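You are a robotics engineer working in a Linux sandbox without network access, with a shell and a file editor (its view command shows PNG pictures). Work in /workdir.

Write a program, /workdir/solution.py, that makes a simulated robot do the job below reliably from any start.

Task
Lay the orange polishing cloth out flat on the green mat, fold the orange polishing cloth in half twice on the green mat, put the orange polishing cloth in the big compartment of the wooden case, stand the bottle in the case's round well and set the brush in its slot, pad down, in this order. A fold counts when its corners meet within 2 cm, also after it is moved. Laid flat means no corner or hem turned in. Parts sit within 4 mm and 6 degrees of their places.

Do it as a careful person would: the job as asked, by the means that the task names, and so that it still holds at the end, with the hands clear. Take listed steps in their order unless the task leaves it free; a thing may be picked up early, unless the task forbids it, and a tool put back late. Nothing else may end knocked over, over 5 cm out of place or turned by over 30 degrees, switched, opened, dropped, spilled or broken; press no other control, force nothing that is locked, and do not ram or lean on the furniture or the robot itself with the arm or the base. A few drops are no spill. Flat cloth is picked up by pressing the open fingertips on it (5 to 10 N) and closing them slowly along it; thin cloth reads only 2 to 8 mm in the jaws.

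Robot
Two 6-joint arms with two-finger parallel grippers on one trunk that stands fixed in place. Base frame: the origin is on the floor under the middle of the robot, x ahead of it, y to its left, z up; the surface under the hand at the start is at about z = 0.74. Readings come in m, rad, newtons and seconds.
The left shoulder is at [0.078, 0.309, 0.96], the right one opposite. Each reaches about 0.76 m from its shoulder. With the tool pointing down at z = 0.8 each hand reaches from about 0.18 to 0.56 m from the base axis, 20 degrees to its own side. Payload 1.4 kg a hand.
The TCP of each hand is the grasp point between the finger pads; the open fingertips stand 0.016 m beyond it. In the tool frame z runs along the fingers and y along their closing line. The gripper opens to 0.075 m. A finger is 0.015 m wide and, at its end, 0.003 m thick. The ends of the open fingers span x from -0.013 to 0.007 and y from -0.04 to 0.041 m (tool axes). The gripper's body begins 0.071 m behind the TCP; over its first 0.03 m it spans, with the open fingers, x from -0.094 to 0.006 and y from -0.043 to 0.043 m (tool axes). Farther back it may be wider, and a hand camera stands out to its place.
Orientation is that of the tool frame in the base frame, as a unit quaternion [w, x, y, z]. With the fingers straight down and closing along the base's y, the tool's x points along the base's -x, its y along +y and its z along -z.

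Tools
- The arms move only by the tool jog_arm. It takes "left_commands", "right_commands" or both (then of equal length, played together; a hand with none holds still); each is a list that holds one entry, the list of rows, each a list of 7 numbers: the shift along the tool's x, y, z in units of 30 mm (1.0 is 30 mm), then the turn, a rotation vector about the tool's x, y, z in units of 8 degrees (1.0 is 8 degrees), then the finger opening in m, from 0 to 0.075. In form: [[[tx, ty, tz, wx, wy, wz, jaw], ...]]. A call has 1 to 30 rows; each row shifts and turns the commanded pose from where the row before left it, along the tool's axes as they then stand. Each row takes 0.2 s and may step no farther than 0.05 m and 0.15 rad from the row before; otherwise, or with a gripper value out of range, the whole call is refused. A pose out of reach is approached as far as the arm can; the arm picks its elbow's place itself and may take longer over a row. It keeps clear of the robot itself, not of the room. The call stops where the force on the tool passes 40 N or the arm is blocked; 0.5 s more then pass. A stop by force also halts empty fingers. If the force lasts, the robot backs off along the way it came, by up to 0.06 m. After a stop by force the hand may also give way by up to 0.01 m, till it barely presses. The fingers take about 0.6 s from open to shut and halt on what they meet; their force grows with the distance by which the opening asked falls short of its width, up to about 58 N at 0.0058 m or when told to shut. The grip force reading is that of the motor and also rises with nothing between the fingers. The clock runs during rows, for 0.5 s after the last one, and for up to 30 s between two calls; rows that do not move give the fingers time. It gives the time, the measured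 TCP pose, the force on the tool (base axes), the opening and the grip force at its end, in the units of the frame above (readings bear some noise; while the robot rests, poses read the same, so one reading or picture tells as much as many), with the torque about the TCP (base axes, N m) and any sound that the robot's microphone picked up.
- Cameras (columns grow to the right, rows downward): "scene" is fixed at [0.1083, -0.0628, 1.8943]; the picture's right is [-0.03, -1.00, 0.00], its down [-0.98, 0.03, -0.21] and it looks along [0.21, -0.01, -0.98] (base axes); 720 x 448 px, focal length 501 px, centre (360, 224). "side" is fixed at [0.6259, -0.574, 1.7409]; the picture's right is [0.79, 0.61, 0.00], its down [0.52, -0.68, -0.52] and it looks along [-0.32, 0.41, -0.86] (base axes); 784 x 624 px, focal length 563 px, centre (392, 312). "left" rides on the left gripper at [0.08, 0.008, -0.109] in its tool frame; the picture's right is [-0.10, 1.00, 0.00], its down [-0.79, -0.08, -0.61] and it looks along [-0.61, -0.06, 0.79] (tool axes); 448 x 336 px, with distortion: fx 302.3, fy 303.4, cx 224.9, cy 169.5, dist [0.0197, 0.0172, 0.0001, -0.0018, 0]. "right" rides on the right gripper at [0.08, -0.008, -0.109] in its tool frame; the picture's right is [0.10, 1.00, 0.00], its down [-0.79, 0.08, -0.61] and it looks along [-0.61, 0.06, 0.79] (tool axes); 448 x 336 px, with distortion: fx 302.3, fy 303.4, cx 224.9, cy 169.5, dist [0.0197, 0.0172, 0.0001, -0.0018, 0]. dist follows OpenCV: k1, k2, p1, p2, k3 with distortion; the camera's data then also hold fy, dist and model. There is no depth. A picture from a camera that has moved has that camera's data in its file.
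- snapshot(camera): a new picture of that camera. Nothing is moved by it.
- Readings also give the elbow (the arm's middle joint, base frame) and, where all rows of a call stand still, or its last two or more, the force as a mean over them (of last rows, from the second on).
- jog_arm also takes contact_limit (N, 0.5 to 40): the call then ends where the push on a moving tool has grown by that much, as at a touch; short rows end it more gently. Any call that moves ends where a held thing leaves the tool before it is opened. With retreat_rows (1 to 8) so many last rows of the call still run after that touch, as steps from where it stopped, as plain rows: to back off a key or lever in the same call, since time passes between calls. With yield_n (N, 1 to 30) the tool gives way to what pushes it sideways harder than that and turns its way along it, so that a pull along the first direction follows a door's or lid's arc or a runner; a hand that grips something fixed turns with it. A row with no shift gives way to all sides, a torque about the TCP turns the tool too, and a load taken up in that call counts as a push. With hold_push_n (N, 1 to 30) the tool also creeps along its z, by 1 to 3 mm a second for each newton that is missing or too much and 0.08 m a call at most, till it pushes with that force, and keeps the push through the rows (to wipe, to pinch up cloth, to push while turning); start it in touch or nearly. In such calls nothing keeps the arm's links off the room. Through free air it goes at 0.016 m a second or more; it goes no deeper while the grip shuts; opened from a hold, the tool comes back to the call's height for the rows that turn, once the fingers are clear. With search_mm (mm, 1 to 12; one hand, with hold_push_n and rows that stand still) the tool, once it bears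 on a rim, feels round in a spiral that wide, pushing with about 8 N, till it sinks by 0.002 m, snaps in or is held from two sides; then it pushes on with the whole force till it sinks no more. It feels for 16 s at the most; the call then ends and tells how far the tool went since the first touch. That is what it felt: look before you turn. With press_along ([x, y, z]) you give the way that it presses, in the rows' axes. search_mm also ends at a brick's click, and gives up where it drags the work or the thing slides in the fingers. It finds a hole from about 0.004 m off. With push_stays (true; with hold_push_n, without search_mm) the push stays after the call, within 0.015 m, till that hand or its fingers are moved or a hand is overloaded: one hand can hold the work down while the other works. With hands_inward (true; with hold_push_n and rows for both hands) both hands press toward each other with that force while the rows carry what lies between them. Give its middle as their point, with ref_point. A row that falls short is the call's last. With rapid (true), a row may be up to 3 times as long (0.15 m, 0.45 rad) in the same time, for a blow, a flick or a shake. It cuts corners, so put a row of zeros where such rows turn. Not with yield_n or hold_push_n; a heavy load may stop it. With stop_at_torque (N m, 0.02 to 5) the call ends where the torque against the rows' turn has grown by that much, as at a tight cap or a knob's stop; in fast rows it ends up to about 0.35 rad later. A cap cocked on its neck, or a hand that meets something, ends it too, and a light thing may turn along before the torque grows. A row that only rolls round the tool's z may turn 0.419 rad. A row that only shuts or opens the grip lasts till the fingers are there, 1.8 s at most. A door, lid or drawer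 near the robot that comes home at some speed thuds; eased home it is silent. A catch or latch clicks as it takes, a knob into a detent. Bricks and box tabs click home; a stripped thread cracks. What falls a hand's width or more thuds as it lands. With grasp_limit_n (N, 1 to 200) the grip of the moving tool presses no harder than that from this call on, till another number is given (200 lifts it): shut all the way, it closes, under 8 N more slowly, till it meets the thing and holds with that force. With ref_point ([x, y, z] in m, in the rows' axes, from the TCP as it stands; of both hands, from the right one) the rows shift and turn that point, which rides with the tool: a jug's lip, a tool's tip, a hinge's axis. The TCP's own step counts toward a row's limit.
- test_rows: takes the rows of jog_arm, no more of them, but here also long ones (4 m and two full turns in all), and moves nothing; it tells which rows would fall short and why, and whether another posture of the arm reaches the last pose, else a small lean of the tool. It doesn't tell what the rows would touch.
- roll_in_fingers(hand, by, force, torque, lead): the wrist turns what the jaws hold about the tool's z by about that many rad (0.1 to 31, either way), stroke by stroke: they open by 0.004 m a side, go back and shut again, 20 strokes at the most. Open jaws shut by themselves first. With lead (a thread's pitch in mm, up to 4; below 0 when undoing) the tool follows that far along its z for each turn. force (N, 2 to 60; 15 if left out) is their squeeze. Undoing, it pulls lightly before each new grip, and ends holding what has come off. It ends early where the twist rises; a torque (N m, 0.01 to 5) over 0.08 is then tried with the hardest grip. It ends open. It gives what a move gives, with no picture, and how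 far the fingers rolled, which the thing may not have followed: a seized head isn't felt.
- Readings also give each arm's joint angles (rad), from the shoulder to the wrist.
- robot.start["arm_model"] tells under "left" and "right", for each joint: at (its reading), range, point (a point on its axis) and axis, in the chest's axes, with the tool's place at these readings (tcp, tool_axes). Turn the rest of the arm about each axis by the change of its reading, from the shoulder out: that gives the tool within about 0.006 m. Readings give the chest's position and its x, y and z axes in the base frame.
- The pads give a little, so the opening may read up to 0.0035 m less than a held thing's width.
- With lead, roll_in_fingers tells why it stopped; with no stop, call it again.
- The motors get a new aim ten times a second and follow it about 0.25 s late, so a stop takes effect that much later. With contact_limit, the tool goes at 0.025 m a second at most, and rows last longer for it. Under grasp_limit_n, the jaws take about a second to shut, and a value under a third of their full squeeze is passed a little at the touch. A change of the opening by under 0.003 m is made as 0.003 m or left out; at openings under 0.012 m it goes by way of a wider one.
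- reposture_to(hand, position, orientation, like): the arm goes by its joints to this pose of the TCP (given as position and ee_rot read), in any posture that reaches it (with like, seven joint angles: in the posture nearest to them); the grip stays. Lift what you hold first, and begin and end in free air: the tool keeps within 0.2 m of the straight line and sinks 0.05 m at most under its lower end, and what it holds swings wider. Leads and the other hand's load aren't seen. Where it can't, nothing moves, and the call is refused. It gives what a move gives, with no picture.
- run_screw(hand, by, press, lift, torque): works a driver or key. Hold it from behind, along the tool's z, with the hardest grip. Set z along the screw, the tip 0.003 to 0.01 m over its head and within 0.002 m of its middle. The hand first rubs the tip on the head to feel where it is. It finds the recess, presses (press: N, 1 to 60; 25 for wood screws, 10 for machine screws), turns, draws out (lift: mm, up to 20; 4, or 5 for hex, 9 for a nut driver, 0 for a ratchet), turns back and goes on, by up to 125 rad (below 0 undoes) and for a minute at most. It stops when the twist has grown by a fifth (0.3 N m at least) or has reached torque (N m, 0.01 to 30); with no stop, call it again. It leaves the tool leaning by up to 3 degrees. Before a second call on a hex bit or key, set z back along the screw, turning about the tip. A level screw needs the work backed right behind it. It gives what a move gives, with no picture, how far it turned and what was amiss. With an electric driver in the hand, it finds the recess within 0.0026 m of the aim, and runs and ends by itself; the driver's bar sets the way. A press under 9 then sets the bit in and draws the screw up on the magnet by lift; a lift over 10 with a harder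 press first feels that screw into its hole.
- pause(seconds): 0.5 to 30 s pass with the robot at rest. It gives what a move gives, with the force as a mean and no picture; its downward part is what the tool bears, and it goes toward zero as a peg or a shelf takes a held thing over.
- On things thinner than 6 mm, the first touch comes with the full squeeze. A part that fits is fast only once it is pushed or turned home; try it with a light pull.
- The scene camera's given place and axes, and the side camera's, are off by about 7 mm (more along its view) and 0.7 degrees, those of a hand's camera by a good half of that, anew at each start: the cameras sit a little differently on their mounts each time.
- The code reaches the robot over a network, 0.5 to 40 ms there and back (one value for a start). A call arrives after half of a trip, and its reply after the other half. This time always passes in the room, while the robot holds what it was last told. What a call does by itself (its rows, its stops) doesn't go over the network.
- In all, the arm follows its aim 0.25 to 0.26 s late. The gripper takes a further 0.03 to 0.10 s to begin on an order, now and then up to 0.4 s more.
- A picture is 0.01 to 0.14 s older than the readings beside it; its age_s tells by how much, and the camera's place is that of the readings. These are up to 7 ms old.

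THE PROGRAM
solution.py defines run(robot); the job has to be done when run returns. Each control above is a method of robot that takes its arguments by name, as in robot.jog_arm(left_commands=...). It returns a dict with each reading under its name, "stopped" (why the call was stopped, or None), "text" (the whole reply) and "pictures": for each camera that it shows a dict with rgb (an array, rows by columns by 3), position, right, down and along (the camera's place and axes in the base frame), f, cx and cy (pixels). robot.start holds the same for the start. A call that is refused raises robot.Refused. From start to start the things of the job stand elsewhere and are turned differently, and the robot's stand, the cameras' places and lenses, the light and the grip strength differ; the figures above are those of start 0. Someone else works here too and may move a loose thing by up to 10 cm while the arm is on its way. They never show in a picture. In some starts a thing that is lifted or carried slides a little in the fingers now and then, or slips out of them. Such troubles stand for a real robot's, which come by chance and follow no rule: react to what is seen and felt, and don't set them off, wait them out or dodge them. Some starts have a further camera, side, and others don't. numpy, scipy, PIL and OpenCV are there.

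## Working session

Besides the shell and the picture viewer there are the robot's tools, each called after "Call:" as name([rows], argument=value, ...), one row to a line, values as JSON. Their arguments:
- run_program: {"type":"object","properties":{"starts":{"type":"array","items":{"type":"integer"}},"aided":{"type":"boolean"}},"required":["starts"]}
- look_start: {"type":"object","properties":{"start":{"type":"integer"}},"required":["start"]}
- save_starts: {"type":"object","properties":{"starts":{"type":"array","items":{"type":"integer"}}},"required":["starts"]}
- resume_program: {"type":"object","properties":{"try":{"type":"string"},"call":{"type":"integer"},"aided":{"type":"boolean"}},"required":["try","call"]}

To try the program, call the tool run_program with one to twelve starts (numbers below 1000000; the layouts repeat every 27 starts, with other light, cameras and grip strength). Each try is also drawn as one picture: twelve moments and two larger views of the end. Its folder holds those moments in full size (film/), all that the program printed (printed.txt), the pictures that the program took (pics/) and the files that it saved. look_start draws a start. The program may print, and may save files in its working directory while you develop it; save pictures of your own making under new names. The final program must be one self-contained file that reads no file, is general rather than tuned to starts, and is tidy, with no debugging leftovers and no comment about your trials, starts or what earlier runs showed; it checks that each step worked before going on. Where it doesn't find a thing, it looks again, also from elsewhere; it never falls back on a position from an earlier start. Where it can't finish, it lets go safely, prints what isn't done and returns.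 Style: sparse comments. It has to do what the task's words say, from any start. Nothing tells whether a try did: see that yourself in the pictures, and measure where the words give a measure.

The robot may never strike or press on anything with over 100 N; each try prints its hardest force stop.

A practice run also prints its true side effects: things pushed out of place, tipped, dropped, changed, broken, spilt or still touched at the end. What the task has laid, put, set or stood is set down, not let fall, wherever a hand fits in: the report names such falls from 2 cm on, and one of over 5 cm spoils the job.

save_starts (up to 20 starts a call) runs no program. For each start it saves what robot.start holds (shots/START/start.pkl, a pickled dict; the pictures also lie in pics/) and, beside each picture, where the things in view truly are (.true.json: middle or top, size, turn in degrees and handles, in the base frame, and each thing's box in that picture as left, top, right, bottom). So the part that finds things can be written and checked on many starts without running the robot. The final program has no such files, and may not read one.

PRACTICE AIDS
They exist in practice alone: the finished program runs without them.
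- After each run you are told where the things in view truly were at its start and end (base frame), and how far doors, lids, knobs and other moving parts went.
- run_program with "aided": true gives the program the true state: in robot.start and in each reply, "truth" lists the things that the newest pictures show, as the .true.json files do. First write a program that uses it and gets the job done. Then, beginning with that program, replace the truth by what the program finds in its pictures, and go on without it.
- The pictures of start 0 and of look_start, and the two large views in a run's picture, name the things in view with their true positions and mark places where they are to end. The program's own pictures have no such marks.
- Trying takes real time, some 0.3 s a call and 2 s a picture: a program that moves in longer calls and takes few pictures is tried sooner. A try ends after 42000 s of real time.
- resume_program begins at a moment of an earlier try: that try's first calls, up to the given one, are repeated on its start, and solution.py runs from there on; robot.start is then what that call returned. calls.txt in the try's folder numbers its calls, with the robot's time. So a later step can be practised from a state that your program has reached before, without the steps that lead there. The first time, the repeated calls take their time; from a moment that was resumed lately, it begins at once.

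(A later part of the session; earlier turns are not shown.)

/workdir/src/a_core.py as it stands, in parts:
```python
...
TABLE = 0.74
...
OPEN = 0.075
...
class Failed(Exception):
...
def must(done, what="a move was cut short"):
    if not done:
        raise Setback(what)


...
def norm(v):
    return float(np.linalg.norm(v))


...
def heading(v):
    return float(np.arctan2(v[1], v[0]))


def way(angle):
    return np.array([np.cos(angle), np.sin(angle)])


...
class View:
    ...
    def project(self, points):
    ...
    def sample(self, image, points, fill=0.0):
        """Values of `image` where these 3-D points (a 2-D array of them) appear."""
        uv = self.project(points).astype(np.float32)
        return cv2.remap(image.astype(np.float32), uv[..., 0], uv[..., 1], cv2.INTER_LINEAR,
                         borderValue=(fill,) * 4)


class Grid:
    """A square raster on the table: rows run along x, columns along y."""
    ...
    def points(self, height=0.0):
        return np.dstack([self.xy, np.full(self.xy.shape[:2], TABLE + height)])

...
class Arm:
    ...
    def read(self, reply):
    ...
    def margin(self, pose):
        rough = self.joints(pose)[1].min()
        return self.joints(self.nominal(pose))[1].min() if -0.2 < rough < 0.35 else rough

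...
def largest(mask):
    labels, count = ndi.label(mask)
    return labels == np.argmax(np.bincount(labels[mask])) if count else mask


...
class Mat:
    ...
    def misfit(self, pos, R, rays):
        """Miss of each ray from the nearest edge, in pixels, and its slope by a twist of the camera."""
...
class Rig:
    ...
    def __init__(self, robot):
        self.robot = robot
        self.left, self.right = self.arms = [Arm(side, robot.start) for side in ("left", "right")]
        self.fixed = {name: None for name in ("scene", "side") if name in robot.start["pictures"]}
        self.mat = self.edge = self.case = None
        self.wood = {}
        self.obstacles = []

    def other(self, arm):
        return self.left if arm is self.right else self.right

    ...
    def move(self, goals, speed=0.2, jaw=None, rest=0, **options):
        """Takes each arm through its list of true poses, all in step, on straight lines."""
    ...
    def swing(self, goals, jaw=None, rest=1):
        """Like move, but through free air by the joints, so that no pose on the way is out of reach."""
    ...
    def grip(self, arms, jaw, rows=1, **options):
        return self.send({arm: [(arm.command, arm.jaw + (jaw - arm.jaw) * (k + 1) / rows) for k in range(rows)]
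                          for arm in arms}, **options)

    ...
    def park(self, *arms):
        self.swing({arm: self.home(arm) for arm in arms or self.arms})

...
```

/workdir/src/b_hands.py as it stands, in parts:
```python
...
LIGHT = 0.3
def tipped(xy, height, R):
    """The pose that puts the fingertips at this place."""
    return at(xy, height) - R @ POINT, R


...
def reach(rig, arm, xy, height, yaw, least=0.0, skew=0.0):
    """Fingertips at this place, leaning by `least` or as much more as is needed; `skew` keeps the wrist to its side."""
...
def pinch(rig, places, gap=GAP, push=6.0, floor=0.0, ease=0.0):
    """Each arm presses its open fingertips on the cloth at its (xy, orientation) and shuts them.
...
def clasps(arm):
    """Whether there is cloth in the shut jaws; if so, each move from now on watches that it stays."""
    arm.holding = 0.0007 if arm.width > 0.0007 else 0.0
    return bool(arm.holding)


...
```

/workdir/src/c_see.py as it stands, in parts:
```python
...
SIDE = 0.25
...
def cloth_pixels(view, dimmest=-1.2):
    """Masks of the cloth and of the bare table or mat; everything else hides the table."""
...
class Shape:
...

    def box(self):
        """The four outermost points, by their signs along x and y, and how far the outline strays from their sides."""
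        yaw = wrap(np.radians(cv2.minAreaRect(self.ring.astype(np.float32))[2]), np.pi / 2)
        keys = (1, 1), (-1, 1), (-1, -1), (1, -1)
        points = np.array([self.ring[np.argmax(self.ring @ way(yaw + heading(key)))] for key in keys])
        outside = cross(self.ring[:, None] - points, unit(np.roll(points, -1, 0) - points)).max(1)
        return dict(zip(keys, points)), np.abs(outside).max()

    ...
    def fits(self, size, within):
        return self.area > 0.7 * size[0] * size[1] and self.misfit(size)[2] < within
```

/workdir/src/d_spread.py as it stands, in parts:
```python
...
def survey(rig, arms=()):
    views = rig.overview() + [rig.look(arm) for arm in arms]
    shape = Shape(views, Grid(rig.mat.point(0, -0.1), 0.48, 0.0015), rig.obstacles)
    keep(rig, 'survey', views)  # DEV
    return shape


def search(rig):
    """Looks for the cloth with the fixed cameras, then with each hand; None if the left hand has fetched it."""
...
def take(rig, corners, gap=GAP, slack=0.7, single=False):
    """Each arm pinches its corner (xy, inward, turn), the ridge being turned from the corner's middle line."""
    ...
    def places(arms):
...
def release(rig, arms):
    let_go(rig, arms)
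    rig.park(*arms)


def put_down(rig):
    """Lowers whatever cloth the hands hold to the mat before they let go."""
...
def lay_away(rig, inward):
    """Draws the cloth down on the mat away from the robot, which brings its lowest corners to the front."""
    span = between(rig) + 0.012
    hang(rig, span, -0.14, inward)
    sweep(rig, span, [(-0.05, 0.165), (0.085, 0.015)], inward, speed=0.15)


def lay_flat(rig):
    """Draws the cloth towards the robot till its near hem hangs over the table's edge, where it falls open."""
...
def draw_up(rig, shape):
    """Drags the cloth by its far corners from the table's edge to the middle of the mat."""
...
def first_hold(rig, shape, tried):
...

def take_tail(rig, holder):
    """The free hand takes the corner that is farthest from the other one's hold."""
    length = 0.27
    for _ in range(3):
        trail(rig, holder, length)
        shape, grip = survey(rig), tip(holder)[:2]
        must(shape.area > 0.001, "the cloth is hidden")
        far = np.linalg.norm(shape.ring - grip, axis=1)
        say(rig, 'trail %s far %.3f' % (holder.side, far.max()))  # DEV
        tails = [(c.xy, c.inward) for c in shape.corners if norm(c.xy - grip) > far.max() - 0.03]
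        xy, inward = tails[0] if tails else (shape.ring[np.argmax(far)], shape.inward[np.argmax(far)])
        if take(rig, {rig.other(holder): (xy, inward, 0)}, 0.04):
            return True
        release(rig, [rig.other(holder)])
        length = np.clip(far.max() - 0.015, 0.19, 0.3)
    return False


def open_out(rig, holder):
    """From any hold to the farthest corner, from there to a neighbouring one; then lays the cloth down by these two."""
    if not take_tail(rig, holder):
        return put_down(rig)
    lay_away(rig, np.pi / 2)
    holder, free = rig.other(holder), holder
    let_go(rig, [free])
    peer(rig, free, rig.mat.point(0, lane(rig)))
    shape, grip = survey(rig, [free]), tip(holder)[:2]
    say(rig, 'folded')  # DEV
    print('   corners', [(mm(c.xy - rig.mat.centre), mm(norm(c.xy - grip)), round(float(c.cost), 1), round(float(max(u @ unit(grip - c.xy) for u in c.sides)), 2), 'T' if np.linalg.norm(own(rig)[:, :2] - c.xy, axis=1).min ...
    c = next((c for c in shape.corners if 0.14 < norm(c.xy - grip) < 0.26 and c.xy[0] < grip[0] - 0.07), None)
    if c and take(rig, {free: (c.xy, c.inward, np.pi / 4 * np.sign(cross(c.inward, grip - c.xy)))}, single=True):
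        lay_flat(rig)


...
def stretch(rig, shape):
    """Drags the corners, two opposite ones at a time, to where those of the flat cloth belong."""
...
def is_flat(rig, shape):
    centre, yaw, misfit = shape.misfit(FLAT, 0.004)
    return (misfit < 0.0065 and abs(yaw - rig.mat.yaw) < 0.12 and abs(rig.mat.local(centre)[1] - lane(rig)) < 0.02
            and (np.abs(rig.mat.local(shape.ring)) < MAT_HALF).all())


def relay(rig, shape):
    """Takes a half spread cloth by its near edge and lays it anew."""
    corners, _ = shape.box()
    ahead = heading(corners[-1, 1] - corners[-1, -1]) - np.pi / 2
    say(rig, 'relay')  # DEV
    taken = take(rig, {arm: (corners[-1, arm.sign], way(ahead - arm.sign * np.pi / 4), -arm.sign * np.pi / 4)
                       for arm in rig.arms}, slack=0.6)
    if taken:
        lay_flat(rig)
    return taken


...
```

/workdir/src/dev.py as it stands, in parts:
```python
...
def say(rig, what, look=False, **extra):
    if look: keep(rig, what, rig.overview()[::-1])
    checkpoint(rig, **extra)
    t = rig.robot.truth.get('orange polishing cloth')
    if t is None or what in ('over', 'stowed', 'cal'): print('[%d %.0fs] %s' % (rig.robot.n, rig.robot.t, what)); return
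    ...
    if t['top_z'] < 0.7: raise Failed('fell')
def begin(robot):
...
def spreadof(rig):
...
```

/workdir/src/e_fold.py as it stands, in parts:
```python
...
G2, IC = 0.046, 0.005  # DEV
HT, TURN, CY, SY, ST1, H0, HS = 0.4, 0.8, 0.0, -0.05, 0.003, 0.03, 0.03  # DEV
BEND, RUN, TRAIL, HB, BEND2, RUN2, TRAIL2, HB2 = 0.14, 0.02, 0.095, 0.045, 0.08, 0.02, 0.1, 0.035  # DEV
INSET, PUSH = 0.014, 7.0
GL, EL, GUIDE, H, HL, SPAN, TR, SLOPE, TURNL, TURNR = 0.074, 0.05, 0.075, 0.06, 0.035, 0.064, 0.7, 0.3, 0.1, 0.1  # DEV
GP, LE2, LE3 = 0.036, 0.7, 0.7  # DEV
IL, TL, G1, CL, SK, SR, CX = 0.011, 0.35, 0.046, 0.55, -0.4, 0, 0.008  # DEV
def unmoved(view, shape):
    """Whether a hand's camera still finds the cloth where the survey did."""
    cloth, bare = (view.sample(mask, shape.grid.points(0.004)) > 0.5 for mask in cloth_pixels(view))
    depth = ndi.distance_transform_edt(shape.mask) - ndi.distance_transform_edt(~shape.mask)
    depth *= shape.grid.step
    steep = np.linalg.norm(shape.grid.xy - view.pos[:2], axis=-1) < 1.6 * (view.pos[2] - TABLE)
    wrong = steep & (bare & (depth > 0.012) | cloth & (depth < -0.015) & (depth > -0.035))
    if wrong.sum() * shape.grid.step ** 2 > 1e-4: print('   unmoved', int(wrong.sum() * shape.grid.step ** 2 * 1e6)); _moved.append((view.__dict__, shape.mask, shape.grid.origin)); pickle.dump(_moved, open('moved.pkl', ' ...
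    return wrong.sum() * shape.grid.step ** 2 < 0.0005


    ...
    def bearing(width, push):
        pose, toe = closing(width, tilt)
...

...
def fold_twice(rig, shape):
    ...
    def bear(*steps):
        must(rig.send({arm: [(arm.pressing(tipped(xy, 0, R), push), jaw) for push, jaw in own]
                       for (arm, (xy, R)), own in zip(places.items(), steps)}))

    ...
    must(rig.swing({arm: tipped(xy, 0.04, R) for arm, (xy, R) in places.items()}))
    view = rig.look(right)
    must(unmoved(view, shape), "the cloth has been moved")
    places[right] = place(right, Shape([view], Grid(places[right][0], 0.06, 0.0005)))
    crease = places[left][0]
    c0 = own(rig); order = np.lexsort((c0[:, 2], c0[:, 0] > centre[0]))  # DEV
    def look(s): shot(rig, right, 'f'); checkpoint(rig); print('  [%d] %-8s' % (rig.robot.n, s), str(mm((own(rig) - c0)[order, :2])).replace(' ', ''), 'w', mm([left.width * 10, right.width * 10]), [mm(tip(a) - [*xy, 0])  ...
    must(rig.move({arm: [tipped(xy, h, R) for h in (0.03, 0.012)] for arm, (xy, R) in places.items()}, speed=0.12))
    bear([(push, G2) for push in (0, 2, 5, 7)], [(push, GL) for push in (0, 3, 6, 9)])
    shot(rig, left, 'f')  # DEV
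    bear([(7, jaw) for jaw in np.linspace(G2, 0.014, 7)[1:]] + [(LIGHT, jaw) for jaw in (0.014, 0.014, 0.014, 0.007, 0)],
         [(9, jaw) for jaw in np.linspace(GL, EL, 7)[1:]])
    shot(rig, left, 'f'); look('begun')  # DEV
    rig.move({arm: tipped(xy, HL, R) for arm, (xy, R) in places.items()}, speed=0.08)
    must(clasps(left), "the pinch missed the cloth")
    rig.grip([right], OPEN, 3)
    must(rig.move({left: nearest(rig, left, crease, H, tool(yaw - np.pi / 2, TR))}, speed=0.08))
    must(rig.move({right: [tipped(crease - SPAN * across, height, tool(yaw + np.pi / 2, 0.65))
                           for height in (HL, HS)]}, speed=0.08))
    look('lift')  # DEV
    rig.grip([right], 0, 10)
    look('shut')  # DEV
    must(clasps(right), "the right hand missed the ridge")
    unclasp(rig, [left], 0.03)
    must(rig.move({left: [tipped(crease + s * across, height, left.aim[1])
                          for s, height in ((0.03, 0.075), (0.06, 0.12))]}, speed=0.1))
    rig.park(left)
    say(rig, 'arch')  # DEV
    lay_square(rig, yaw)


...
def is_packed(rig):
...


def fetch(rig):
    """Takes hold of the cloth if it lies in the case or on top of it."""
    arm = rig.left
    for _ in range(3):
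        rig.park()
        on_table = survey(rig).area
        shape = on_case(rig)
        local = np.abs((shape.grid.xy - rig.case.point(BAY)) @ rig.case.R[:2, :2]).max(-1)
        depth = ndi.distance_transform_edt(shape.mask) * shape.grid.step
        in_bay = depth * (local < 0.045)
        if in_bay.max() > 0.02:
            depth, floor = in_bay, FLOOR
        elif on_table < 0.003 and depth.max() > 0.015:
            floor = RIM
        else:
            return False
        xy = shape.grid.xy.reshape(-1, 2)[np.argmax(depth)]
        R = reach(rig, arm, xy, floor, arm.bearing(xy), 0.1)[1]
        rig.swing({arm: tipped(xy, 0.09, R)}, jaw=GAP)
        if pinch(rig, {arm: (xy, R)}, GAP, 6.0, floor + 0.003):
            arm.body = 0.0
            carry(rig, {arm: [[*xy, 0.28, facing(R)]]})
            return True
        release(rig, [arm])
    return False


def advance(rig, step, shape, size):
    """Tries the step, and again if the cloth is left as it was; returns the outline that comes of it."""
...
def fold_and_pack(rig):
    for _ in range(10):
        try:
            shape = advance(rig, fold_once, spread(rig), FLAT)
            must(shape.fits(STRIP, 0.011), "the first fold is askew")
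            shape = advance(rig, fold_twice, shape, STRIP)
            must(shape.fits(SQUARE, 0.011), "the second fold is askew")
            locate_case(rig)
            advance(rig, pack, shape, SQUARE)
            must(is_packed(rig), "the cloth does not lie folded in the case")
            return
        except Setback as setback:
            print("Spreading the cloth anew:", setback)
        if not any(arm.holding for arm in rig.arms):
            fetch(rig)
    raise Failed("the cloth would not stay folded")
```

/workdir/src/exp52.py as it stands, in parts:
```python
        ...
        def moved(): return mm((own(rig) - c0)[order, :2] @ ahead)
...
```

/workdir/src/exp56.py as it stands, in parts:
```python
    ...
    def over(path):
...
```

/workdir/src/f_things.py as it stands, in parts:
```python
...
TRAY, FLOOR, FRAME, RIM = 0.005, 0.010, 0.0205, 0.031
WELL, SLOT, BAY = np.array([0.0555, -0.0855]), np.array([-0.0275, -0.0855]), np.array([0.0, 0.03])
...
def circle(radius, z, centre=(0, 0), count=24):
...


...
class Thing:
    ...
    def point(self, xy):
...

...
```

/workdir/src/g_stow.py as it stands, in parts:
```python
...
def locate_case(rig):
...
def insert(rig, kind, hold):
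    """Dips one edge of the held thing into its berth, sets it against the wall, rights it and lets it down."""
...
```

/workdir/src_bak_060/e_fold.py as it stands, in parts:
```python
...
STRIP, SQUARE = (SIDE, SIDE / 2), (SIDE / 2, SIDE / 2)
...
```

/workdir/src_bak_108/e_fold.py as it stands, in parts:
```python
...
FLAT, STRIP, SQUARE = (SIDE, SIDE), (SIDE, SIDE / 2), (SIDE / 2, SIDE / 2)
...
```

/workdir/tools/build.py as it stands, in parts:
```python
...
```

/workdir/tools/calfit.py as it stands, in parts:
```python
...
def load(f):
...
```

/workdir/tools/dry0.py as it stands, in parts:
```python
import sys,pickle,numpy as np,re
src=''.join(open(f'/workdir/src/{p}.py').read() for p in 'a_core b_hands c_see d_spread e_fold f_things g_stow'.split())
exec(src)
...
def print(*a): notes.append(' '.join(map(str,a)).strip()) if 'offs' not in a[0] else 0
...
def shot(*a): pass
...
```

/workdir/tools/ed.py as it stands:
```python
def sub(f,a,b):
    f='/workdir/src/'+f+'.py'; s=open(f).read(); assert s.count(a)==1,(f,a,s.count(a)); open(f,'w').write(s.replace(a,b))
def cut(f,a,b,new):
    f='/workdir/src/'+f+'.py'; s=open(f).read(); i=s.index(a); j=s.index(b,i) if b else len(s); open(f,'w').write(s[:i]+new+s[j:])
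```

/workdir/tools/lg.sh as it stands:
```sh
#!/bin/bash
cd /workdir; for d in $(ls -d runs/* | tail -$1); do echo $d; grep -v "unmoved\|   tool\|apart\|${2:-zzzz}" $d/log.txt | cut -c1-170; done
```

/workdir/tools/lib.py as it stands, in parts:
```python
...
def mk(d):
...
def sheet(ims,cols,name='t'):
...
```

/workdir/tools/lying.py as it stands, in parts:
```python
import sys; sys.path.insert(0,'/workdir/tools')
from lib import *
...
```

View /workdir/view/t.png

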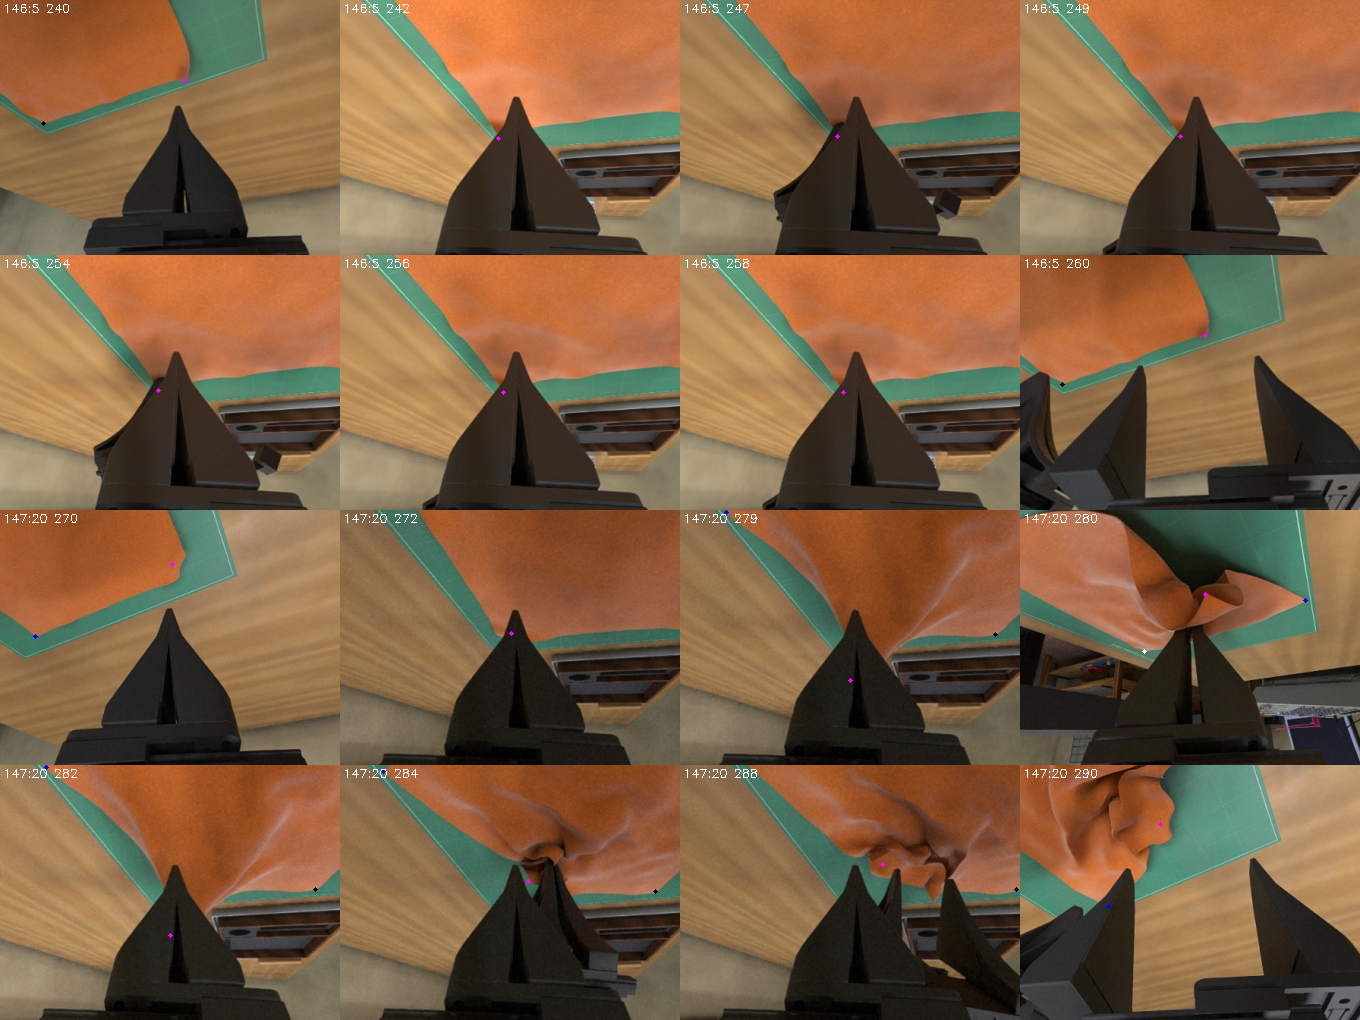

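```bash
cd /workdir && cat > src/exp63.py <<'E'
def main(robot):
    global LIMIT
    LIMIT = 900
    rig = begin(robot)
    shape = survey(rig)
    corners, _ = shape.box()
    take(rig, {arm: (corners[-1, arm.sign], way(- arm.sign * np.pi / 4), -arm.sign * np.pi / 4) for arm in rig.arms}, slack=0.6)
    lay_away(rig, np.pi / 4); release(rig, rig.arms)
    shape = survey(rig); say(rig, 'flipped')
    relay(rig, shape)
    shape = stretch(rig, draw_up(rig, survey(rig)))
    locate_case(rig); rig.park()
    shape = advance(rig, fold_once, shape, FLAT)
    if shape.fits(STRIP, 0.02):
        shape = advance(rig, fold_twice, shape, STRIP)
    if shape.fits(SQUARE, 0.02):
        advance(rig, pack, shape, SQUARE)
        say(rig, 'PACKED %s %s' % (is_packed(rig), spreadof(rig)))
E
sed -i 's/= 0.4, 0.8, 0.0, -0.05, 0.003, 0.03, 0.03  # DEV/= 0.4, 0.8, 0.0, -0.05, 0.003, 0.03, 0.037  # DEV/' src/e_fold.py; python3 tools/build.py ALL exp63 @128_start20:266
```

```text
(no output)
```

Call:
resume_program(try="128_start20", call=266, aided=true)

```text
start 20: the program ran to its end; ended at 643 s after 112 calls; force stops 0; side effects: none; picture: runs/148_start20/film.png
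truly, at the start (base frame, m): orange polishing cloth middle [0.439, -0.395, 0.749], its own corners [[0.407, -0.28, 0.741], [0.433, -0.361, 0.741], [0.535, -0.442, 0.739], [0.401, -0.453, 0.716]], 21% lying open; green mat top [0.425, -0.005, 0.74], turned -90.0 degrees; big compartment of the wooden case top [0.385, 0.348, 0.75], turned -90.0 degrees; cleaner bottle middle [0.468, 0.571, 0.789], turned 158.0 degrees; record brush middle [0.349, 0.482, 0.76], turned -81.0 degrees; cleaning job tray middle [0.385, 0.36, 0.747], turned -90.0 degrees; wooden case middle [0.385, 0.318, 0.758], turned -90.0 degrees
truly, at the end (base frame, m): orange polishing cloth middle [0.352, -0.047, 0.751], its own corners [[0.375, -0.118, 0.746], [0.382, 0.004, 0.744], [0.226, -0.111, 0.74], [0.376, -0.105, 0.772]], 32% lying open; green mat top [0.425, -0.005, 0.74], turned -90.0 degrees; big compartment of the wooden case top [0.385, 0.348, 0.75], turned -90.0 degrees; cleaner bottle middle [0.468, 0.571, 0.789], turned 158.0 degrees; record brush middle [0.349, 0.482, 0.76], turned -81.0 degrees; cleaning job tray middle [0.385, 0.36, 0.747], turned -90.0 degrees; wooden case middle [0.385, 0.318, 0.758], turned -90.0 degrees; channel one fader middle [0.385, -0.647, 0.789], slid to 0.0 (shut 0.0, open 0.07); channel two fader middle [0.381, -0.678, 0.789], slid to 0.008 (shut 0.0, open 0.07); channel three fader middle [0.366, -0.705, 0.789], slid to 0.004 (shut 0.0, open 0.07); channel four fader middle [0.351, -0.731, 0.789], slid to 0.0 (shut 0.0, open 0.07); channel five fader middle [0.347, -0.762, 0.789], slid to 0.008 (shut 0.0, open 0.07)
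truly, parts that move: channel one fader slides from 0 (shut) to 70 (open) mm: 0 at the start, 0 to 0 on the way, 0 at the end; channel two fader slides from 0 (shut) to 70 (open) mm: 8 at the start, 8 to 8 on the way, 8 at the end; channel three fader slides from 0 (shut) to 70 (open) mm: 4 at the start, 4 to 4 on the way, 4 at the end; channel four fader slides from 0 (shut) to 70 (open) mm: 0 at the start, 0 to 0 on the way, 0 at the end; channel five fader slides from 0 (shut) to 70 (open) mm: 8 at the start, 8 to 8 on the way, 8 at the end
```

```bash
cd /workdir && tools/lg.sh 1 && S=0.4 G=1 python3 tools/fp.py survey,bay 4 340 148_start20
```

```text
runs/148_start20
   take left [-133, 134] c2 miss 2 body 0.8 tilt 0.30 gap 46 w 22
   take right [-138, -118] c1 miss 1 body -0.8 tilt 0.30 gap 46 w 19
[277 459s]   hang 0.234 of 0.243 open 0.14 top 241 [[-113,-123,18],[-141,-125,209],[-142,130,210],[-134,111,37]] w [22, 19]
[283 468s] flipped open 0.88 top 12 [[-103,-127,1],[92,-121,8],[87,129,8],[-80,104,12]] w [251, 248]
[283 468s] relay open 0.88 top 12 [[-103,-127,1],[92,-121,8],[87,129,8],[-80,104,12]] w [251, 248]
   take left [-87, 112] c3 miss 11 body 0.8 tilt 0.30 gap 46 w 19
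   take right [-103, -126] c0 miss 0 body -0.8 tilt 0.30 gap 46 w 19
[292 486s]   hang 0.225 of 0.238 open 0.10 top 244 [[114,-122,212],[127,-96,25],[117,151,41],[97,110,222]] w [19, 19]
[298 491s]   lying 183 open 0.82 top 34 [[-202,-124,2],[10,-95,11],[-10,153,4],[-211,107,14]] w [19, 19]
[310 510s]   stretch misfit 9 moves 23 open 0.99 top 17 [[-133,-134,1],[119,-126,12],[119,124,3],[-118,101,17]] w [0, 0]
[317 521s]   stretch misfit 4 moves 15 open 1.00 top 20 [[-133,-127,1],[119,-130,12],[124,121,3],[-119,115,20]] w [0, 0]
[332 552s] pinched1 open 0.85 top 27 [[-112,-131,1],[96,-130,12],[104,120,3],[-105,113,20]] w [19, 19]
[335 558s] hang1 open 0.10 top 167 [[-224,-400,38],[-213,-400,40],[-222,-152,40],[-252,-161,49]] w [19, 19]
[338 568s] down1 open 0.46 top 31 [[138,-99,1],[139,-87,1],[-117,-108,1],[-105,-103,21]] w [19, 19]
[348 583s] fold_once [73, 5, 69] open 0.51 top 21 [[141,-92,2],[140,-86,1],[-115,-108,1],[-103,-102,21]] w [257, 248]
   spread 256/257 extents [259, 130] yaw -0.01
  [356] begun    [[16,-5],[14,0],[-9,3],[-11,7]] w [15, 502] [[-3, -3, 2], [3, -1, 2]]
  [361] lift     [[14,19],[20,25],[-26,17],[-34,21]] w [15, 750] [[-5, -2, 58], [-2, 41, 36]]
  [363] shut     [[21,21],[36,24],[-27,18],[-37,20]] w [15, 19] [[-5, -2, 58], [-2, 42, 36]]
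[366 622s] arch open 0.37 top 70 [[103,-73,3],[113,-68,1],[-94,-88,1],[-67,-78,20]] w [295, 19]
[369 626s] hang2 open 0.21 top 176 [[-230,-159,44],[-103,-114,1],[-241,-62,-47],[-256,-155,61]] w [295, 19]
[371 633s] down2 open 0.30 top 39 [[-52,-111,10],[-43,9,4],[-197,-106,0],[-50,-97,34]] w [295, 19]
[378 643s] fold_twice [139, 46, 42] open 0.32 top 33 [[-50,-113,6],[-43,9,4],[-199,-106,0],[-49,-100,32]] w [267, 248]
   spread 194/194 extents [245, 118] yaw 0.22
```

View /workdir/view/t.png

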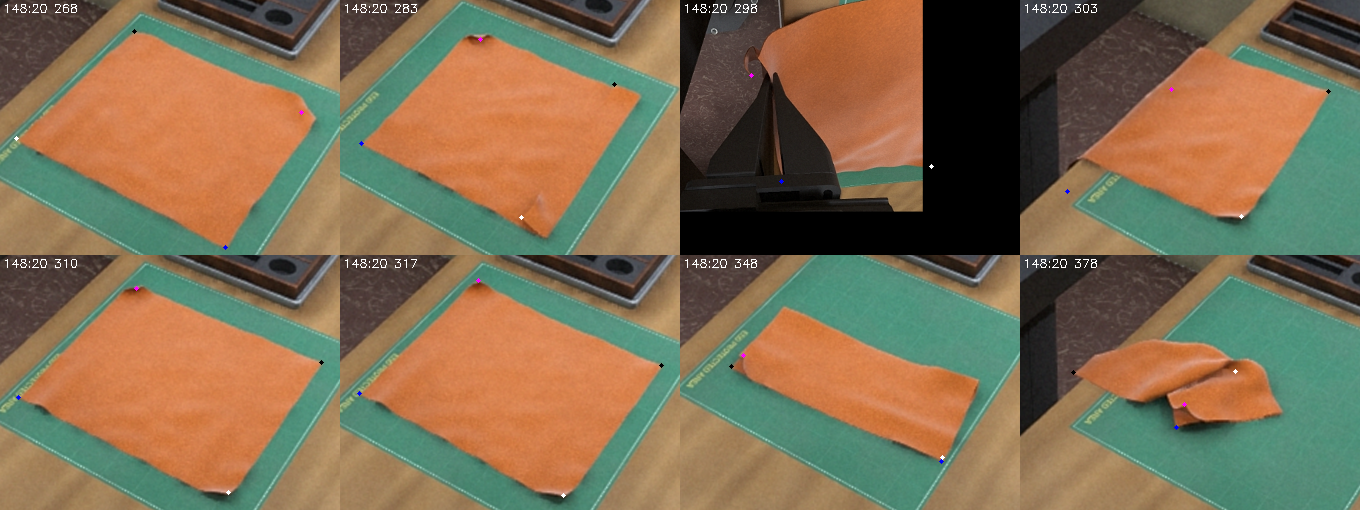

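```bash
cd /workdir && grep -h -c "" /dev/null; grep "unmoved" runs/1[234]*/log.txt | awk -F'[/: ]+' '{printf "%s:%s ", $2,$NF}'; echo; python3 - <<'E'
import sys; sys.path.insert(0,'/workdir/tools')
from lib import *
ims=[]
for f in sorted(glob.glob('runs/1[234]*/moved.pkl')):
    for vd,mask,origin in pickle.load(open(f,'rb')):
        v=mk(vd); g=Grid(origin+0.48,0.48,0.0015)
        if g.xy.shape[:2]!=mask.shape: continue
        cloth, bare = (v.sample(m, g.points(0.004)) > 0.5 for m in cloth_pixels(v))
        depth = (ndi.distance_transform_edt(mask) - ndi.distance_transform_edt(~mask))*g.step
        steep = np.linalg.norm(g.xy - v.pos[:2], axis=-1) < 1.6 * (v.pos[2] - TABLE)
        a=steep&bare&(depth>0.012); b=steep&cloth&(depth<-0.015)&(depth>-0.035)
        n=(a|b).sum()*2.25
        if n<330: continue
        im=v.rgb[...,::-1].copy()
        for m,c in ((a,(255,0,0)),(b,(255,255,255)),(steep&(np.abs(depth)<0.002),(0,0,0))):
            if m.any():
                for p in v.project(g.points(0.004)[m]): cv2.circle(im,tuple(int(x) for x in np.clip(p,-999,999)),1,c,-1)
        im=cv2.resize(im,(320,240),interpolation=cv2.INTER_AREA); cv2.putText(im,'%s %d'%(f.split('/')[1],n),(3,12),0,0.4,(255,255,255),1); ims.append(im)
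print(len(ims)); sheet(ims[-8:],4)
E
```

```text
0
122_start11:0 122_start11:9 123_start0:2 123_start0:0 123_start0:0 123_start0:0 123_start0:0 124_start1:171 124_start16:382 124_start2:105 124_start21:371 124_start9:308 128_start0:364 128_start0:159 128_start0:315 128_start10:299 128_start10:414 128_start21:490 128_start21:459 128_start21:420 128_start21:434 128_start21:369 128_start21:533 128_start3:148 128_start8:252 128_start8:506 128_start8:357 129_start0:387 129_start0:411 130_start0:353 132_start8:168 
13
```

View /workdir/view/t.png

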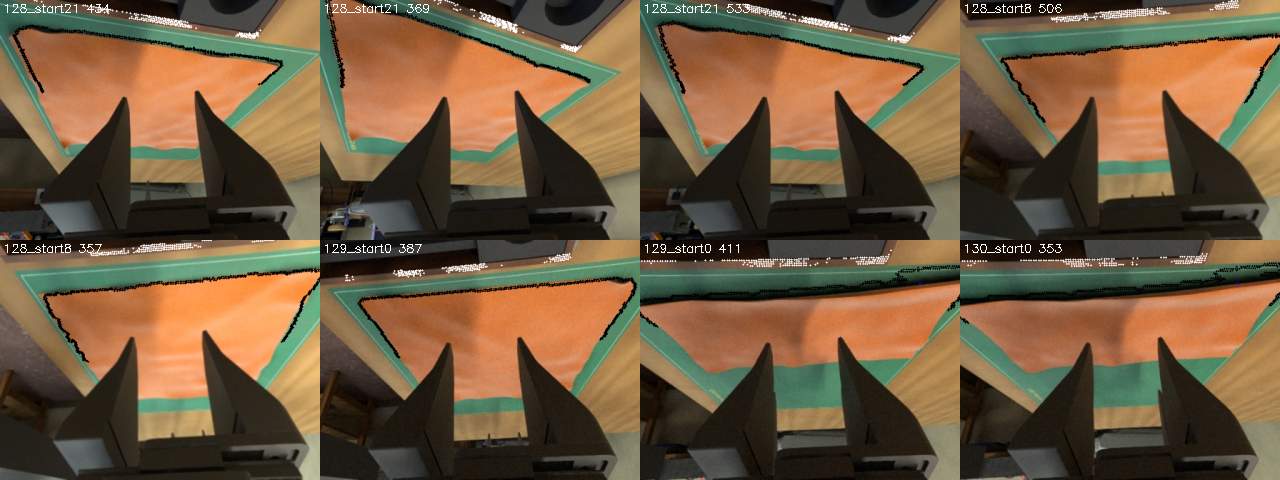

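```bash
cd /workdir && python3 - <<'E'
exec(open('tools/ed.py').read())
sub('e_fold','''    wrong = steep & (bare & (depth > 0.012) | cloth & (depth < -0.015) & (depth > -0.035))
''','''    wrong = steep & bare & (depth > 0.012) | largest(steep & cloth) & (depth < -0.015) & (depth > -0.035)
''')
sub('e_fold','0.003, 0.03, 0.037  # DEV','0.003, 0.03, 0.03  # DEV')
cut('e_fold','''    bear([(push, G2) for push in (0, 2, 5, 7)]''','''    rig.grip([right], OPEN, 3)
    must(rig.move({left: nearest''','''    bear([], [(push, GL) for push in (0, 3, 6, 9)])
    for gap, arch in ((G2, GL), (G2, EL), (G2 + 0.01, EL)):
        bear([(push, gap) for push in (0, 2, 5, 7)], [])
        bear([(7, jaw) for jaw in np.linspace(gap, 0.014, 7)[1:]] + [(LIGHT, jaw) for jaw in (0.014, 0.014, 0.014, 0.007, 0)],
             [(9, jaw) for jaw in np.linspace(arch, EL, 7)[1:]])
        shot(rig, left, 'f'); look('begun')  # DEV
        if left.width > FIRM:
            break
        rig.move({left: tipped(crease, 0.008, places[left][1])}, speed=0.08, jaw=gap, rest=3)
    rig.move({arm: tipped(xy, HL, R) for arm, (xy, R) in places.items()}, speed=0.08)
    must(not left.jaw and clasps(left), "the pinch missed the cloth")
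''')
sub('e_fold','''for (arm, (xy, R)), own in zip(places.items(), steps)}))''','''for (arm, (xy, R)), own in zip(places.items(), steps) if own}))''')
sub('e_fold','''    say(rig, 'arch')  # DEV
''','''    say(rig, 'arch')  # DEV
    must(right.width > FIRM + 0.0004, "the right hand has caught one layer only")
''')
sub('e_fold','INSET, PUSH = 0.014, 7.0\n','INSET, PUSH = 0.014, 7.0\nFIRM = 0.00175\n')
sub('e_fold','''    for _ in range(10):
        try:
            shape = advance(rig, fold_once, spread(rig), FLAT)''','''    for attempt in range(10):
        try:
            shape = advance(rig, fold_once, spread(rig, attempt > 0), FLAT)''')
cut('e_fold','''        xy = shape.grid.xy.reshape(-1, 2)[np.argmax(depth)]''','''        release(rig, [arm])
    return False''','''        if take_top(rig, [arm], shape.grid.xy.reshape(-1, 2)[np.argmax(depth)], floor):
            return True
''')
sub('d_spread','''def take_tail(rig, holder):
    """The free hand takes the corner that is farthest from the other one's hold."""
''','''def take_top(rig, arms, xy, floor=0.0):
    """Pinches the cloth away from its rim, where the upper layer comes up alone."""
    for arm in arms:
        pose = reach(rig, arm, xy, floor, arm.bearing(xy), 0.1)
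        if arm.margin(pose) > 0.05 and pose[1][2, 2] < -0.7:
            arm.body = 0.0
            rig.swing({arm: reach(rig, arm, xy, 0.09, arm.bearing(xy), np.arccos(-pose[1][2, 2]))}, jaw=0.04)
            return pinch(rig, {arm: (xy, pose[1])}, 0.04, 5.0, floor + 0.003, 0.02)
    return False


def take_tail(rig, holder):
    """The free hand takes the corner that is farthest from the other one's hold."""
''')
sub('d_spread','''        tails = [(c.xy''','''        if far.max() < 0.17:
            break
        tails = [(c.xy''')
sub('d_spread','''    if not take_tail(rig, holder):
        return put_down(rig)
    lay_away(rig, np.pi / 2)''','''    lay_away(rig, np.pi / 2)''')
sub('d_spread','''"""From any hold to the farthest corner, from there to a neighbouring one; then lays the cloth down by these two."""''','''"""The holder changes over to a corner next to the other hand's; the cloth is then laid down by these two."""''')
sub('d_spread','''    centre, yaw, misfit = shape.misfit(FLAT, 0.004)
    return (misfit < 0.0065''','''    centre, yaw, misfit = shape.misfit(FLAT, rig.curl)
    return (misfit < 0.0065''')
sub('a_core','''        self.obstacles = []
''','''        self.obstacles = []
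        self.curl = 0.003
''')
cut('d_spread','def relay(rig, shape):','','''def relay(rig, shape, turn_over=False):
    """Takes a half spread cloth by its near edge and lays it anew."""
    corners, _ = shape.box()
    ahead = heading(corners[-1, 1] - corners[-1, -1]) - np.pi / 2
    say(rig, 'relay %d' % turn_over)  # DEV
    taken = take(rig, {arm: (corners[-1, arm.sign], way(ahead - arm.sign * np.pi / 4), -arm.sign * np.pi / 4)
                       for arm in rig.arms}, slack=0.6)
    if taken and turn_over:
        lay_away(rig, np.pi / 4)
        release(rig, rig.arms)
    elif taken:
        lay_flat(rig)
    return taken


def spread(rig, layered):
    """Works the cloth open till it lies flat. If it keeps tucking a corner under, it is turned over."""
    tried, relays, trails = [], 0, 0
    for _ in range(60):
        try:
            holder = next((arm for arm in rig.arms if arm.holding), None)
            if holder and trails < 3:
                release(rig, [rig.other(holder)])
                relays, trails = 0, trails + 1
                layered = not take_tail(rig, holder)
                if not layered:
                    open_out(rig, holder)
                    continue
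            put_down(rig)
            trails, shape = 0, search(rig)
            if shape is None:
                continue
            local = rig.mat.local(shape.ring)
            hung = local[:, 0].min() < rig.edge + 0.008 and np.abs(local[:, 1]).max() < 0.25
            if hung:
                say(rig, 'over1')  # DEV
                shape = draw_up(rig, shape)
                must(shape.area > 0.001, "the cloth is hidden")
            say(rig, 'free area %.2f stray %d' % (shape.area / SIDE ** 2, 1000 * shape.box()[1]))  # DEV
            if shape.area > 0.9 * SIDE ** 2 and shape.box()[1] < 0.02:
                shape = stretch(rig, shape)
            if is_flat(rig, shape):
                return shape
            if hung and shape.misfit(FLAT, 0.02)[2] < 0.0065:
                rig.curl, relays = min(rig.curl + 0.0015, 0.012), 0
                relay(rig, shape, turn_over=True)
            elif shape.area > 0.6 * SIDE ** 2 and relays < 2 + 2 * (shape.area > 0.92 * SIDE ** 2):
                relays += 1 if relay(rig, shape, hung and relays == 2) else 2
            elif not (layered and take_top(rig, rig.arms[::-1], shape.deepest())):
                release(rig, rig.arms)
                layered = not first_hold(rig, survey(rig) if layered else shape, tried)
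        except Setback as setback:
            print("Trying again:", setback)
    raise Failed("the cloth would not lie flat")
''')
sub('c_see','''    def box(self):''','''    def depth(self):
        """How far each place lies inside the outline."""
        return (ndi.distance_transform_edt(self.mask) - ndi.distance_transform_edt(~self.mask)) * self.grid.step

    def deepest(self, among=True):
        return self.grid.xy.reshape(-1, 2)[np.argmax(self.depth() * among)]

    def box(self):''')
sub('e_fold','''    depth = ndi.distance_transform_edt(shape.mask) - ndi.distance_transform_edt(~shape.mask)
    depth *= shape.grid.step
''','''    depth = shape.depth()
''')
cut('e_fold','''        local = np.abs((shape.grid.xy - rig.case.point(BAY))''','''        release(rig, [arm])
    return False''','''        in_bay = np.abs((shape.grid.xy - rig.case.point(BAY)) @ rig.case.R[:2, :2]).max(-1) < 0.045
        if shape.area > 0.001 and shape.depth()[in_bay].max() > 0.02:
            spot = shape.deepest(in_bay), FLOOR
        elif shape.area > 0.001 and on_table < 0.003 and shape.depth().max() > 0.015:
            spot = shape.deepest(), RIM
        else:
            return False
        if take_top(rig, [arm], *spot):
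            return True
''')
E
cat src/g_stow.py; grep -n "^def \|^class \|^    def \|^[A-Z]" src/f_things.py
```

```text
# ---------------------------------------------------------------- stowing the bottle and the brush

def inspect(rig, arm, point, height=0.15):
    """A picture from the hand, taken as steeply over the point as the arm can."""
    for tilt in np.arange(-0.1, 1.0, 0.05):
        R = tool(arm.bearing(point), tilt)
        sight, p = R @ unit([-0.42, 0, 1]), point - R @ arm.lens
        pose = p + sight * (TABLE + height - (p + R @ POINT)[2]) / sight[2], R
        if arm.margin(pose) > 0.1 and clear(rig, pose):
            break
    rig.swing({arm: pose})
    return rig.look(arm)


def vantages(rig):
    """Ever new sets of pictures: from the fixed cameras, then from the hand at several places."""
    for spot in (None, None, (0, 0.3), (0, 0.5), (0.15, 0.55), (0.15, 0.3), None):
        if spot is None:
            rig.park()
            yield rig.overview() + [rig.look(rig.left)]
        else:
            yield [inspect(rig, rig.left, at(rig.mat.point(*spot)), 0.22)]


def locate_case(rig):
    for views in vantages(rig):
        rig.case = find_case(rig, views)
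        if rig.case:
            rig.obstacles = [(rig.case.point(TRAY_CENTRE), np.abs(rig.case.R[:2, :2]) @ TRAY_HALF, 0.035)]
            return views
    raise Failed("the case is not to be seen")


def locate(rig, kind):
    """The thing as the hand's camera shows it from close by."""
    find = find_bottle if kind is Bottle else find_brush
    for views in chain([locate_case(rig)], vantages(rig)):
        found = sorted((t for view in views for t in find(rig, view)), key=lambda t: -t.score - t.faintest)
        for thing in found[:2]:
            tell(rig, 'coarse', thing)  # DEV
            view = inspect(rig, rig.left, thing.p + thing.R[:, 2] * 0.03)
            thing.fit(view, 0.006, 0.06)
            tell(rig, 'close', thing, view)  # DEV
            if thing.shows(view) or thing.fit(view, 0.005, 0.1, 0.005, 0.12).shows(view):
                return thing
    raise Failed("the %s is not to be seen" % kind.name)


def settle(rig, arm, pose, within, **options):
    """Goes to the pose and makes up for what the soft joints leave."""
    if not rig.move({arm: pose}, rest=1, **options):
        return False
    for _ in range(4):
        (p, R), miss = arm.aim, pose[0] - arm.pose[0]
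        if norm(miss * [1, 1, 0.4]) < within or norm(miss) > 0.008:
            break
        rig.move({arm: (p + 0.8 * miss, R)}, rest=1)
    print('     settle', _, np.round((pose[0] - arm.pose[0]) * 1000, 1))  # DEV
    return norm(pose[0] - arm.pose[0]) < 0.005


def holding(thing, hold):
    """The tool's pose for this pose of the thing; `hold` is the tool's pose in the thing's frame."""
    return thing.p + thing.R @ hold[0], thing.R @ hold[1]


def hold_of(thing, pose):
    return thing.R.T @ (pose[0] - thing.p), thing.R.T @ pose[1]


def held(kind, hold, pose):
    R = pose[1] @ hold[1].T
    return kind(pose[0] - R @ hold[0], R)


def raised(pose, height):
    return pose[0] + UP * height, pose[1]


def upright(rig, kind, xy, height):
    yaw = rig.left.bearing(xy) if kind is Bottle else wrap(heading(rig.case.R[:, 0]), np.pi)
    return kind(at(xy, height), rot([0, 0, yaw]))


def berth(rig, kind, height=FLOOR):
    return upright(rig, kind, rig.case.point(WELL if kind is Bottle else SLOT), height)


def route(rig, thing, detour):
    """Poses on the way to the berth; the detour leads low round the case instead of over the cloth."""
    kind, (x, y) = type(thing), rig.case.local(thing.p)
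    if detour and kind is Bottle and (y > 0.135 or x > 0.11):
        stops = [(x, y, 0.022), (0.128, min(y, 0.25), 0.022), (0.128, WELL[1], 0.022), (0.128, WELL[1], 0.046)]
        stops = [upright(rig, kind, rig.case.point(stop[:2]), stop[2]) for stop in stops]
        return stops + [berth(rig, kind, 0.046)]
    return [kind(at(thing.p, 0.06), thing.R), berth(rig, kind, 0.06), berth(rig, kind, 0.046)]


def plan_grasp(rig, thing):
    """A hold, and a route, that the arm can keep from end to end."""
    arm, kind = rig.left, type(thing)
    ahead = way(arm.bearing(thing.p))
    if kind is Bottle:
        side = unit(np.cross(thing.R[:, 2], np.r_[ahead, 0]))
        thing.R = np.c_[np.cross(side, thing.R[:, 2]), side, thing.R[:, 2]]
    elif thing.R[:2, 0] @ ahead < 0:
        thing.R = thing.R @ rot([0, 0, np.pi])
    for detour, most in ((True, 0.75), (False, 1.0)):
        stops = route(rig, thing, detour)
        for tilt in np.arange(0.3, most, 0.05):
            hold = UP * kind.handle, tool(0, tilt)
            if min(arm.margin(holding(t, hold)) for t in [thing, berth(rig, kind), *stops]) > 0.13:
                print('   tilt', tilt, detour)  # DEV
                return hold, detour
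    raise Failed("the %s is out of reach" % kind.name)


def pick(rig, thing, hold):
    """Grips the thing, making sure on the way that it is still there; returns the hold as it came out."""
    arm = rig.left
    for back, go in ((0.075, rig.swing), (0.03, rig.move)):
        p, R = holding(thing, hold)
        go({arm: (p - R[:, 2] * back, R)}, jaw=thing.gap, rest=1)
        view = rig.look(arm)
        thing.fit(view, 0.004, 0.03 * isinstance(thing, Brush))
        tell(rig, 'near', thing, view)  # DEV
        if not thing.shows(view):
            return None
    if not settle(rig, arm, holding(thing, hold), 0.0015, speed=0.06):
        return None
    rig.grip([arm], 0, 2, grasp_limit_n=25)
    print('   width', arm.width, arm.grip)  # DEV
    view = rig.look(arm)
    thing.fit(view, 0.002, 0.02 * isinstance(thing, Brush))
    tell(rig, 'gripped', thing, view)  # DEV
    if not (0.026 < arm.width < 0.036 and thing.shows(view)):
        return None
    arm.holding = 0.02
    return hold_of(thing, arm.pose)


def review(rig, kind, hold):
    """Looks at the held thing over its berth: corrects the case's pose and returns the hold as it now is."""
    view = rig.look(rig.left)
    tell(rig, 'expected', held(kind, hold, view.tool))  # DEV
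    near, far = (held(kind, hold, view.tool).fit(view, 0.001 * k, 0.01 * (kind is Brush), 0.004 * k, 0.03 * k)
                 for k in (1, 3))
    thing = far if far.score > near.score + 0.08 else near
    tell(rig, 'carried', thing, view)  # DEV
    view.hide(thing.p + thing.bulk @ thing.R.T)
    rig.case.fit(view, 0.003, 0.005)
    tell(rig, 'case', rig.case)  # DEV
    return hold_of(thing, view.tool) if thing.shows(view) and rig.case.score > 0.3 else None


def leaning(goal, shift, height, roll, pitch):
    """The thing over its berth, its toe dipped and shifted towards the nearest walls."""
    R = goal.R @ rot(goal.lean * [0, pitch, 0]) @ rot(goal.lean * [roll, 0, 0])
    toe = goal.p + goal.R @ (goal.toe - goal.play * shift) + UP * (goal.mouth - FLOOR + height)
    return type(goal)(toe - R @ goal.toe, R)


def insert(rig, kind, hold):
    """Dips one edge of the held thing into its berth, sets it against the wall, rights it and lets it down."""
    arm, goal, depth = rig.left, berth(rig, kind), kind.mouth - FLOOR
    above, entered = (-1, 0.003, 1, 1, 0), (0, -0.01, 0, 0, 1.2)
    settle(rig, arm, holding(leaning(goal, *above[:4]), hold), 0.001, speed=0.08)
    slack = (arm.aim[0] - arm.pose[0]) * [1, 1, 0]

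    def follow(*path):
        steps = []
        for *stage, push in np.vstack([np.linspace(a, b, 4)[1:] for a, b in zip(path, path[1:])]):
            p, R = holding(leaning(goal, *stage), hold)
            steps.append((arm.pressing((p + slack * stage[3], R), push, -hold[0] @ hold[1]), 0))
        rig.send({arm: steps + steps[-1:]})
        print('      path', np.round(1000 * (held(kind, hold, arm.pose).p - goal.p), 1), arm.force)  # DEV
        return held(kind, hold, arm.pose).p[2] - goal.p[2]

    return (follow(above, (-1, -0.005, 1, 1, 1.2), (0.75, -0.006, 1, 1, 1.2), (0.65, -0.007, 0, 1, 1.2),
                   (0.5, -0.009, 0, 0.3, 1.2), entered) < depth - 0.004
            and follow(entered, (-0.35, -depth - 0.004, 0, 0, 1.5)) < 0.004)


def withdraw(rig, kind):
    arm = rig.left
    arm.holding = 0.0
    rig.grip([arm], 0.041, 2, grasp_limit_n=200)
    rig.move({arm: raised(arm.pose, 0.03)}, speed=0.08)
    here = tip(arm)
    rig.move({arm: reach(rig, arm, here[:2], 0.13, facing(arm.aim[1]), np.arccos(-arm.aim[1][2, 2]))}, jaw=kind.gap)


def is_stowed(rig, kind):
    view = inspect(rig, rig.left, berth(rig, kind, 0.04).p)
    thing = berth(rig, kind)
    thing.sunk = kind.mouth - FLOOR
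    shown = thing.fit(view, 0.004, 0.03 * (kind is Brush)).shows(view)
    tell(rig, 'end', thing, view)  # DEV
    view.hide(thing.p + thing.bulk @ thing.R.T)
    rig.case.fit(view, 0.004, 0.01)
    tell(rig, 'case', rig.case)  # DEV
    goal = berth(rig, kind)
    print('      off', np.round(1000 * (thing.p - goal.p), 1))  # DEV
    return shown and norm(thing.p - goal.p) < 0.0035 and (kind is Bottle or norm(thing.R[:, 0] - goal.R[:, 0]) < 0.07)


def stow(rig, kind):
    arm = rig.left
    for _ in range(8):
        thing = locate(rig, kind)
        if norm(thing.p - berth(rig, kind).p) < 0.008 and is_stowed(rig, kind):
            return
        hold, detour = plan_grasp(rig, thing)
        try:
            hold = pick(rig, thing, hold)
            if hold:
                stops = route(rig, thing, detour)
                rig.move({arm: [holding(stop, hold) for stop in stops]}, speed=0.13, rest=1)
                say(rig, 'over')  # DEV
                for _ in range(3):
                    seen = review(rig, kind, hold)
                    if seen and insert(rig, kind, seen):
                        break
                    rig.move({arm: holding(berth(rig, kind, 0.046), seen or hold)}, speed=0.08, rest=1)
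                else:
                    back = [holding(stop, seen or hold) for stop in stops[::-1] + [thing]]
                    rig.move({arm: back}, speed=0.13, rest=1)
        except Setback:
            print('SLIPPED')  # DEV
            hold = None
        withdraw(rig, kind)
        if hold and is_stowed(rig, kind):
            say(rig, 'stowed')  # DEV
            return
    raise Failed("the %s would not go into its place" % kind.name)
5:TRAY, FLOOR, FRAME, RIM = 0.005, 0.010, 0.0205, 0.031
6:WELL, SLOT, BAY = np.array([0.0555, -0.0855]), np.array([-0.0275, -0.0855]), np.array([0.0, 0.03])
7:TRAY_CENTRE, TRAY_HALF = np.array([0.0, 0.042]), np.array([0.0975, 0.1675])
10:def circle(radius, z, centre=(0, 0), count=24):
15:def frame(half, z, centre=(0, 0)):
20:def segments(line):
24:def turned_to(edges, eye, side):
29:def silhouette(points, eye):
36:class Thing:
40:    def __init__(self, p, R=np.eye(3)):
44:    def point(self, xy):
47:    def local(self, xy):
50:    def contrast(self, step):
53:    def probes(self, view, pixels):
65:    def fit(self, view, shift, turn=0.0, rise=0.0, tilt=0.0):
89:    def colour(self, view, points):
94:class Case(Thing):
97:    def contrast(self, step):
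100:    def edges(self, eye):
108:class Bottle(Thing):
115:    def edges(self, eye):
120:    def shows(self, view):
127:class Brush(Thing):
133:    def edges(self, eye):
136:    def shows(self, view):
142:def patches(grid, mask, size, rim, count):
156:def plan_view(rig, view, height):
161:def support(rig, xy):
169:def find_case(rig, views):
179:def find_brush(rig, view):
187:def find_bottle(rig, view):
```

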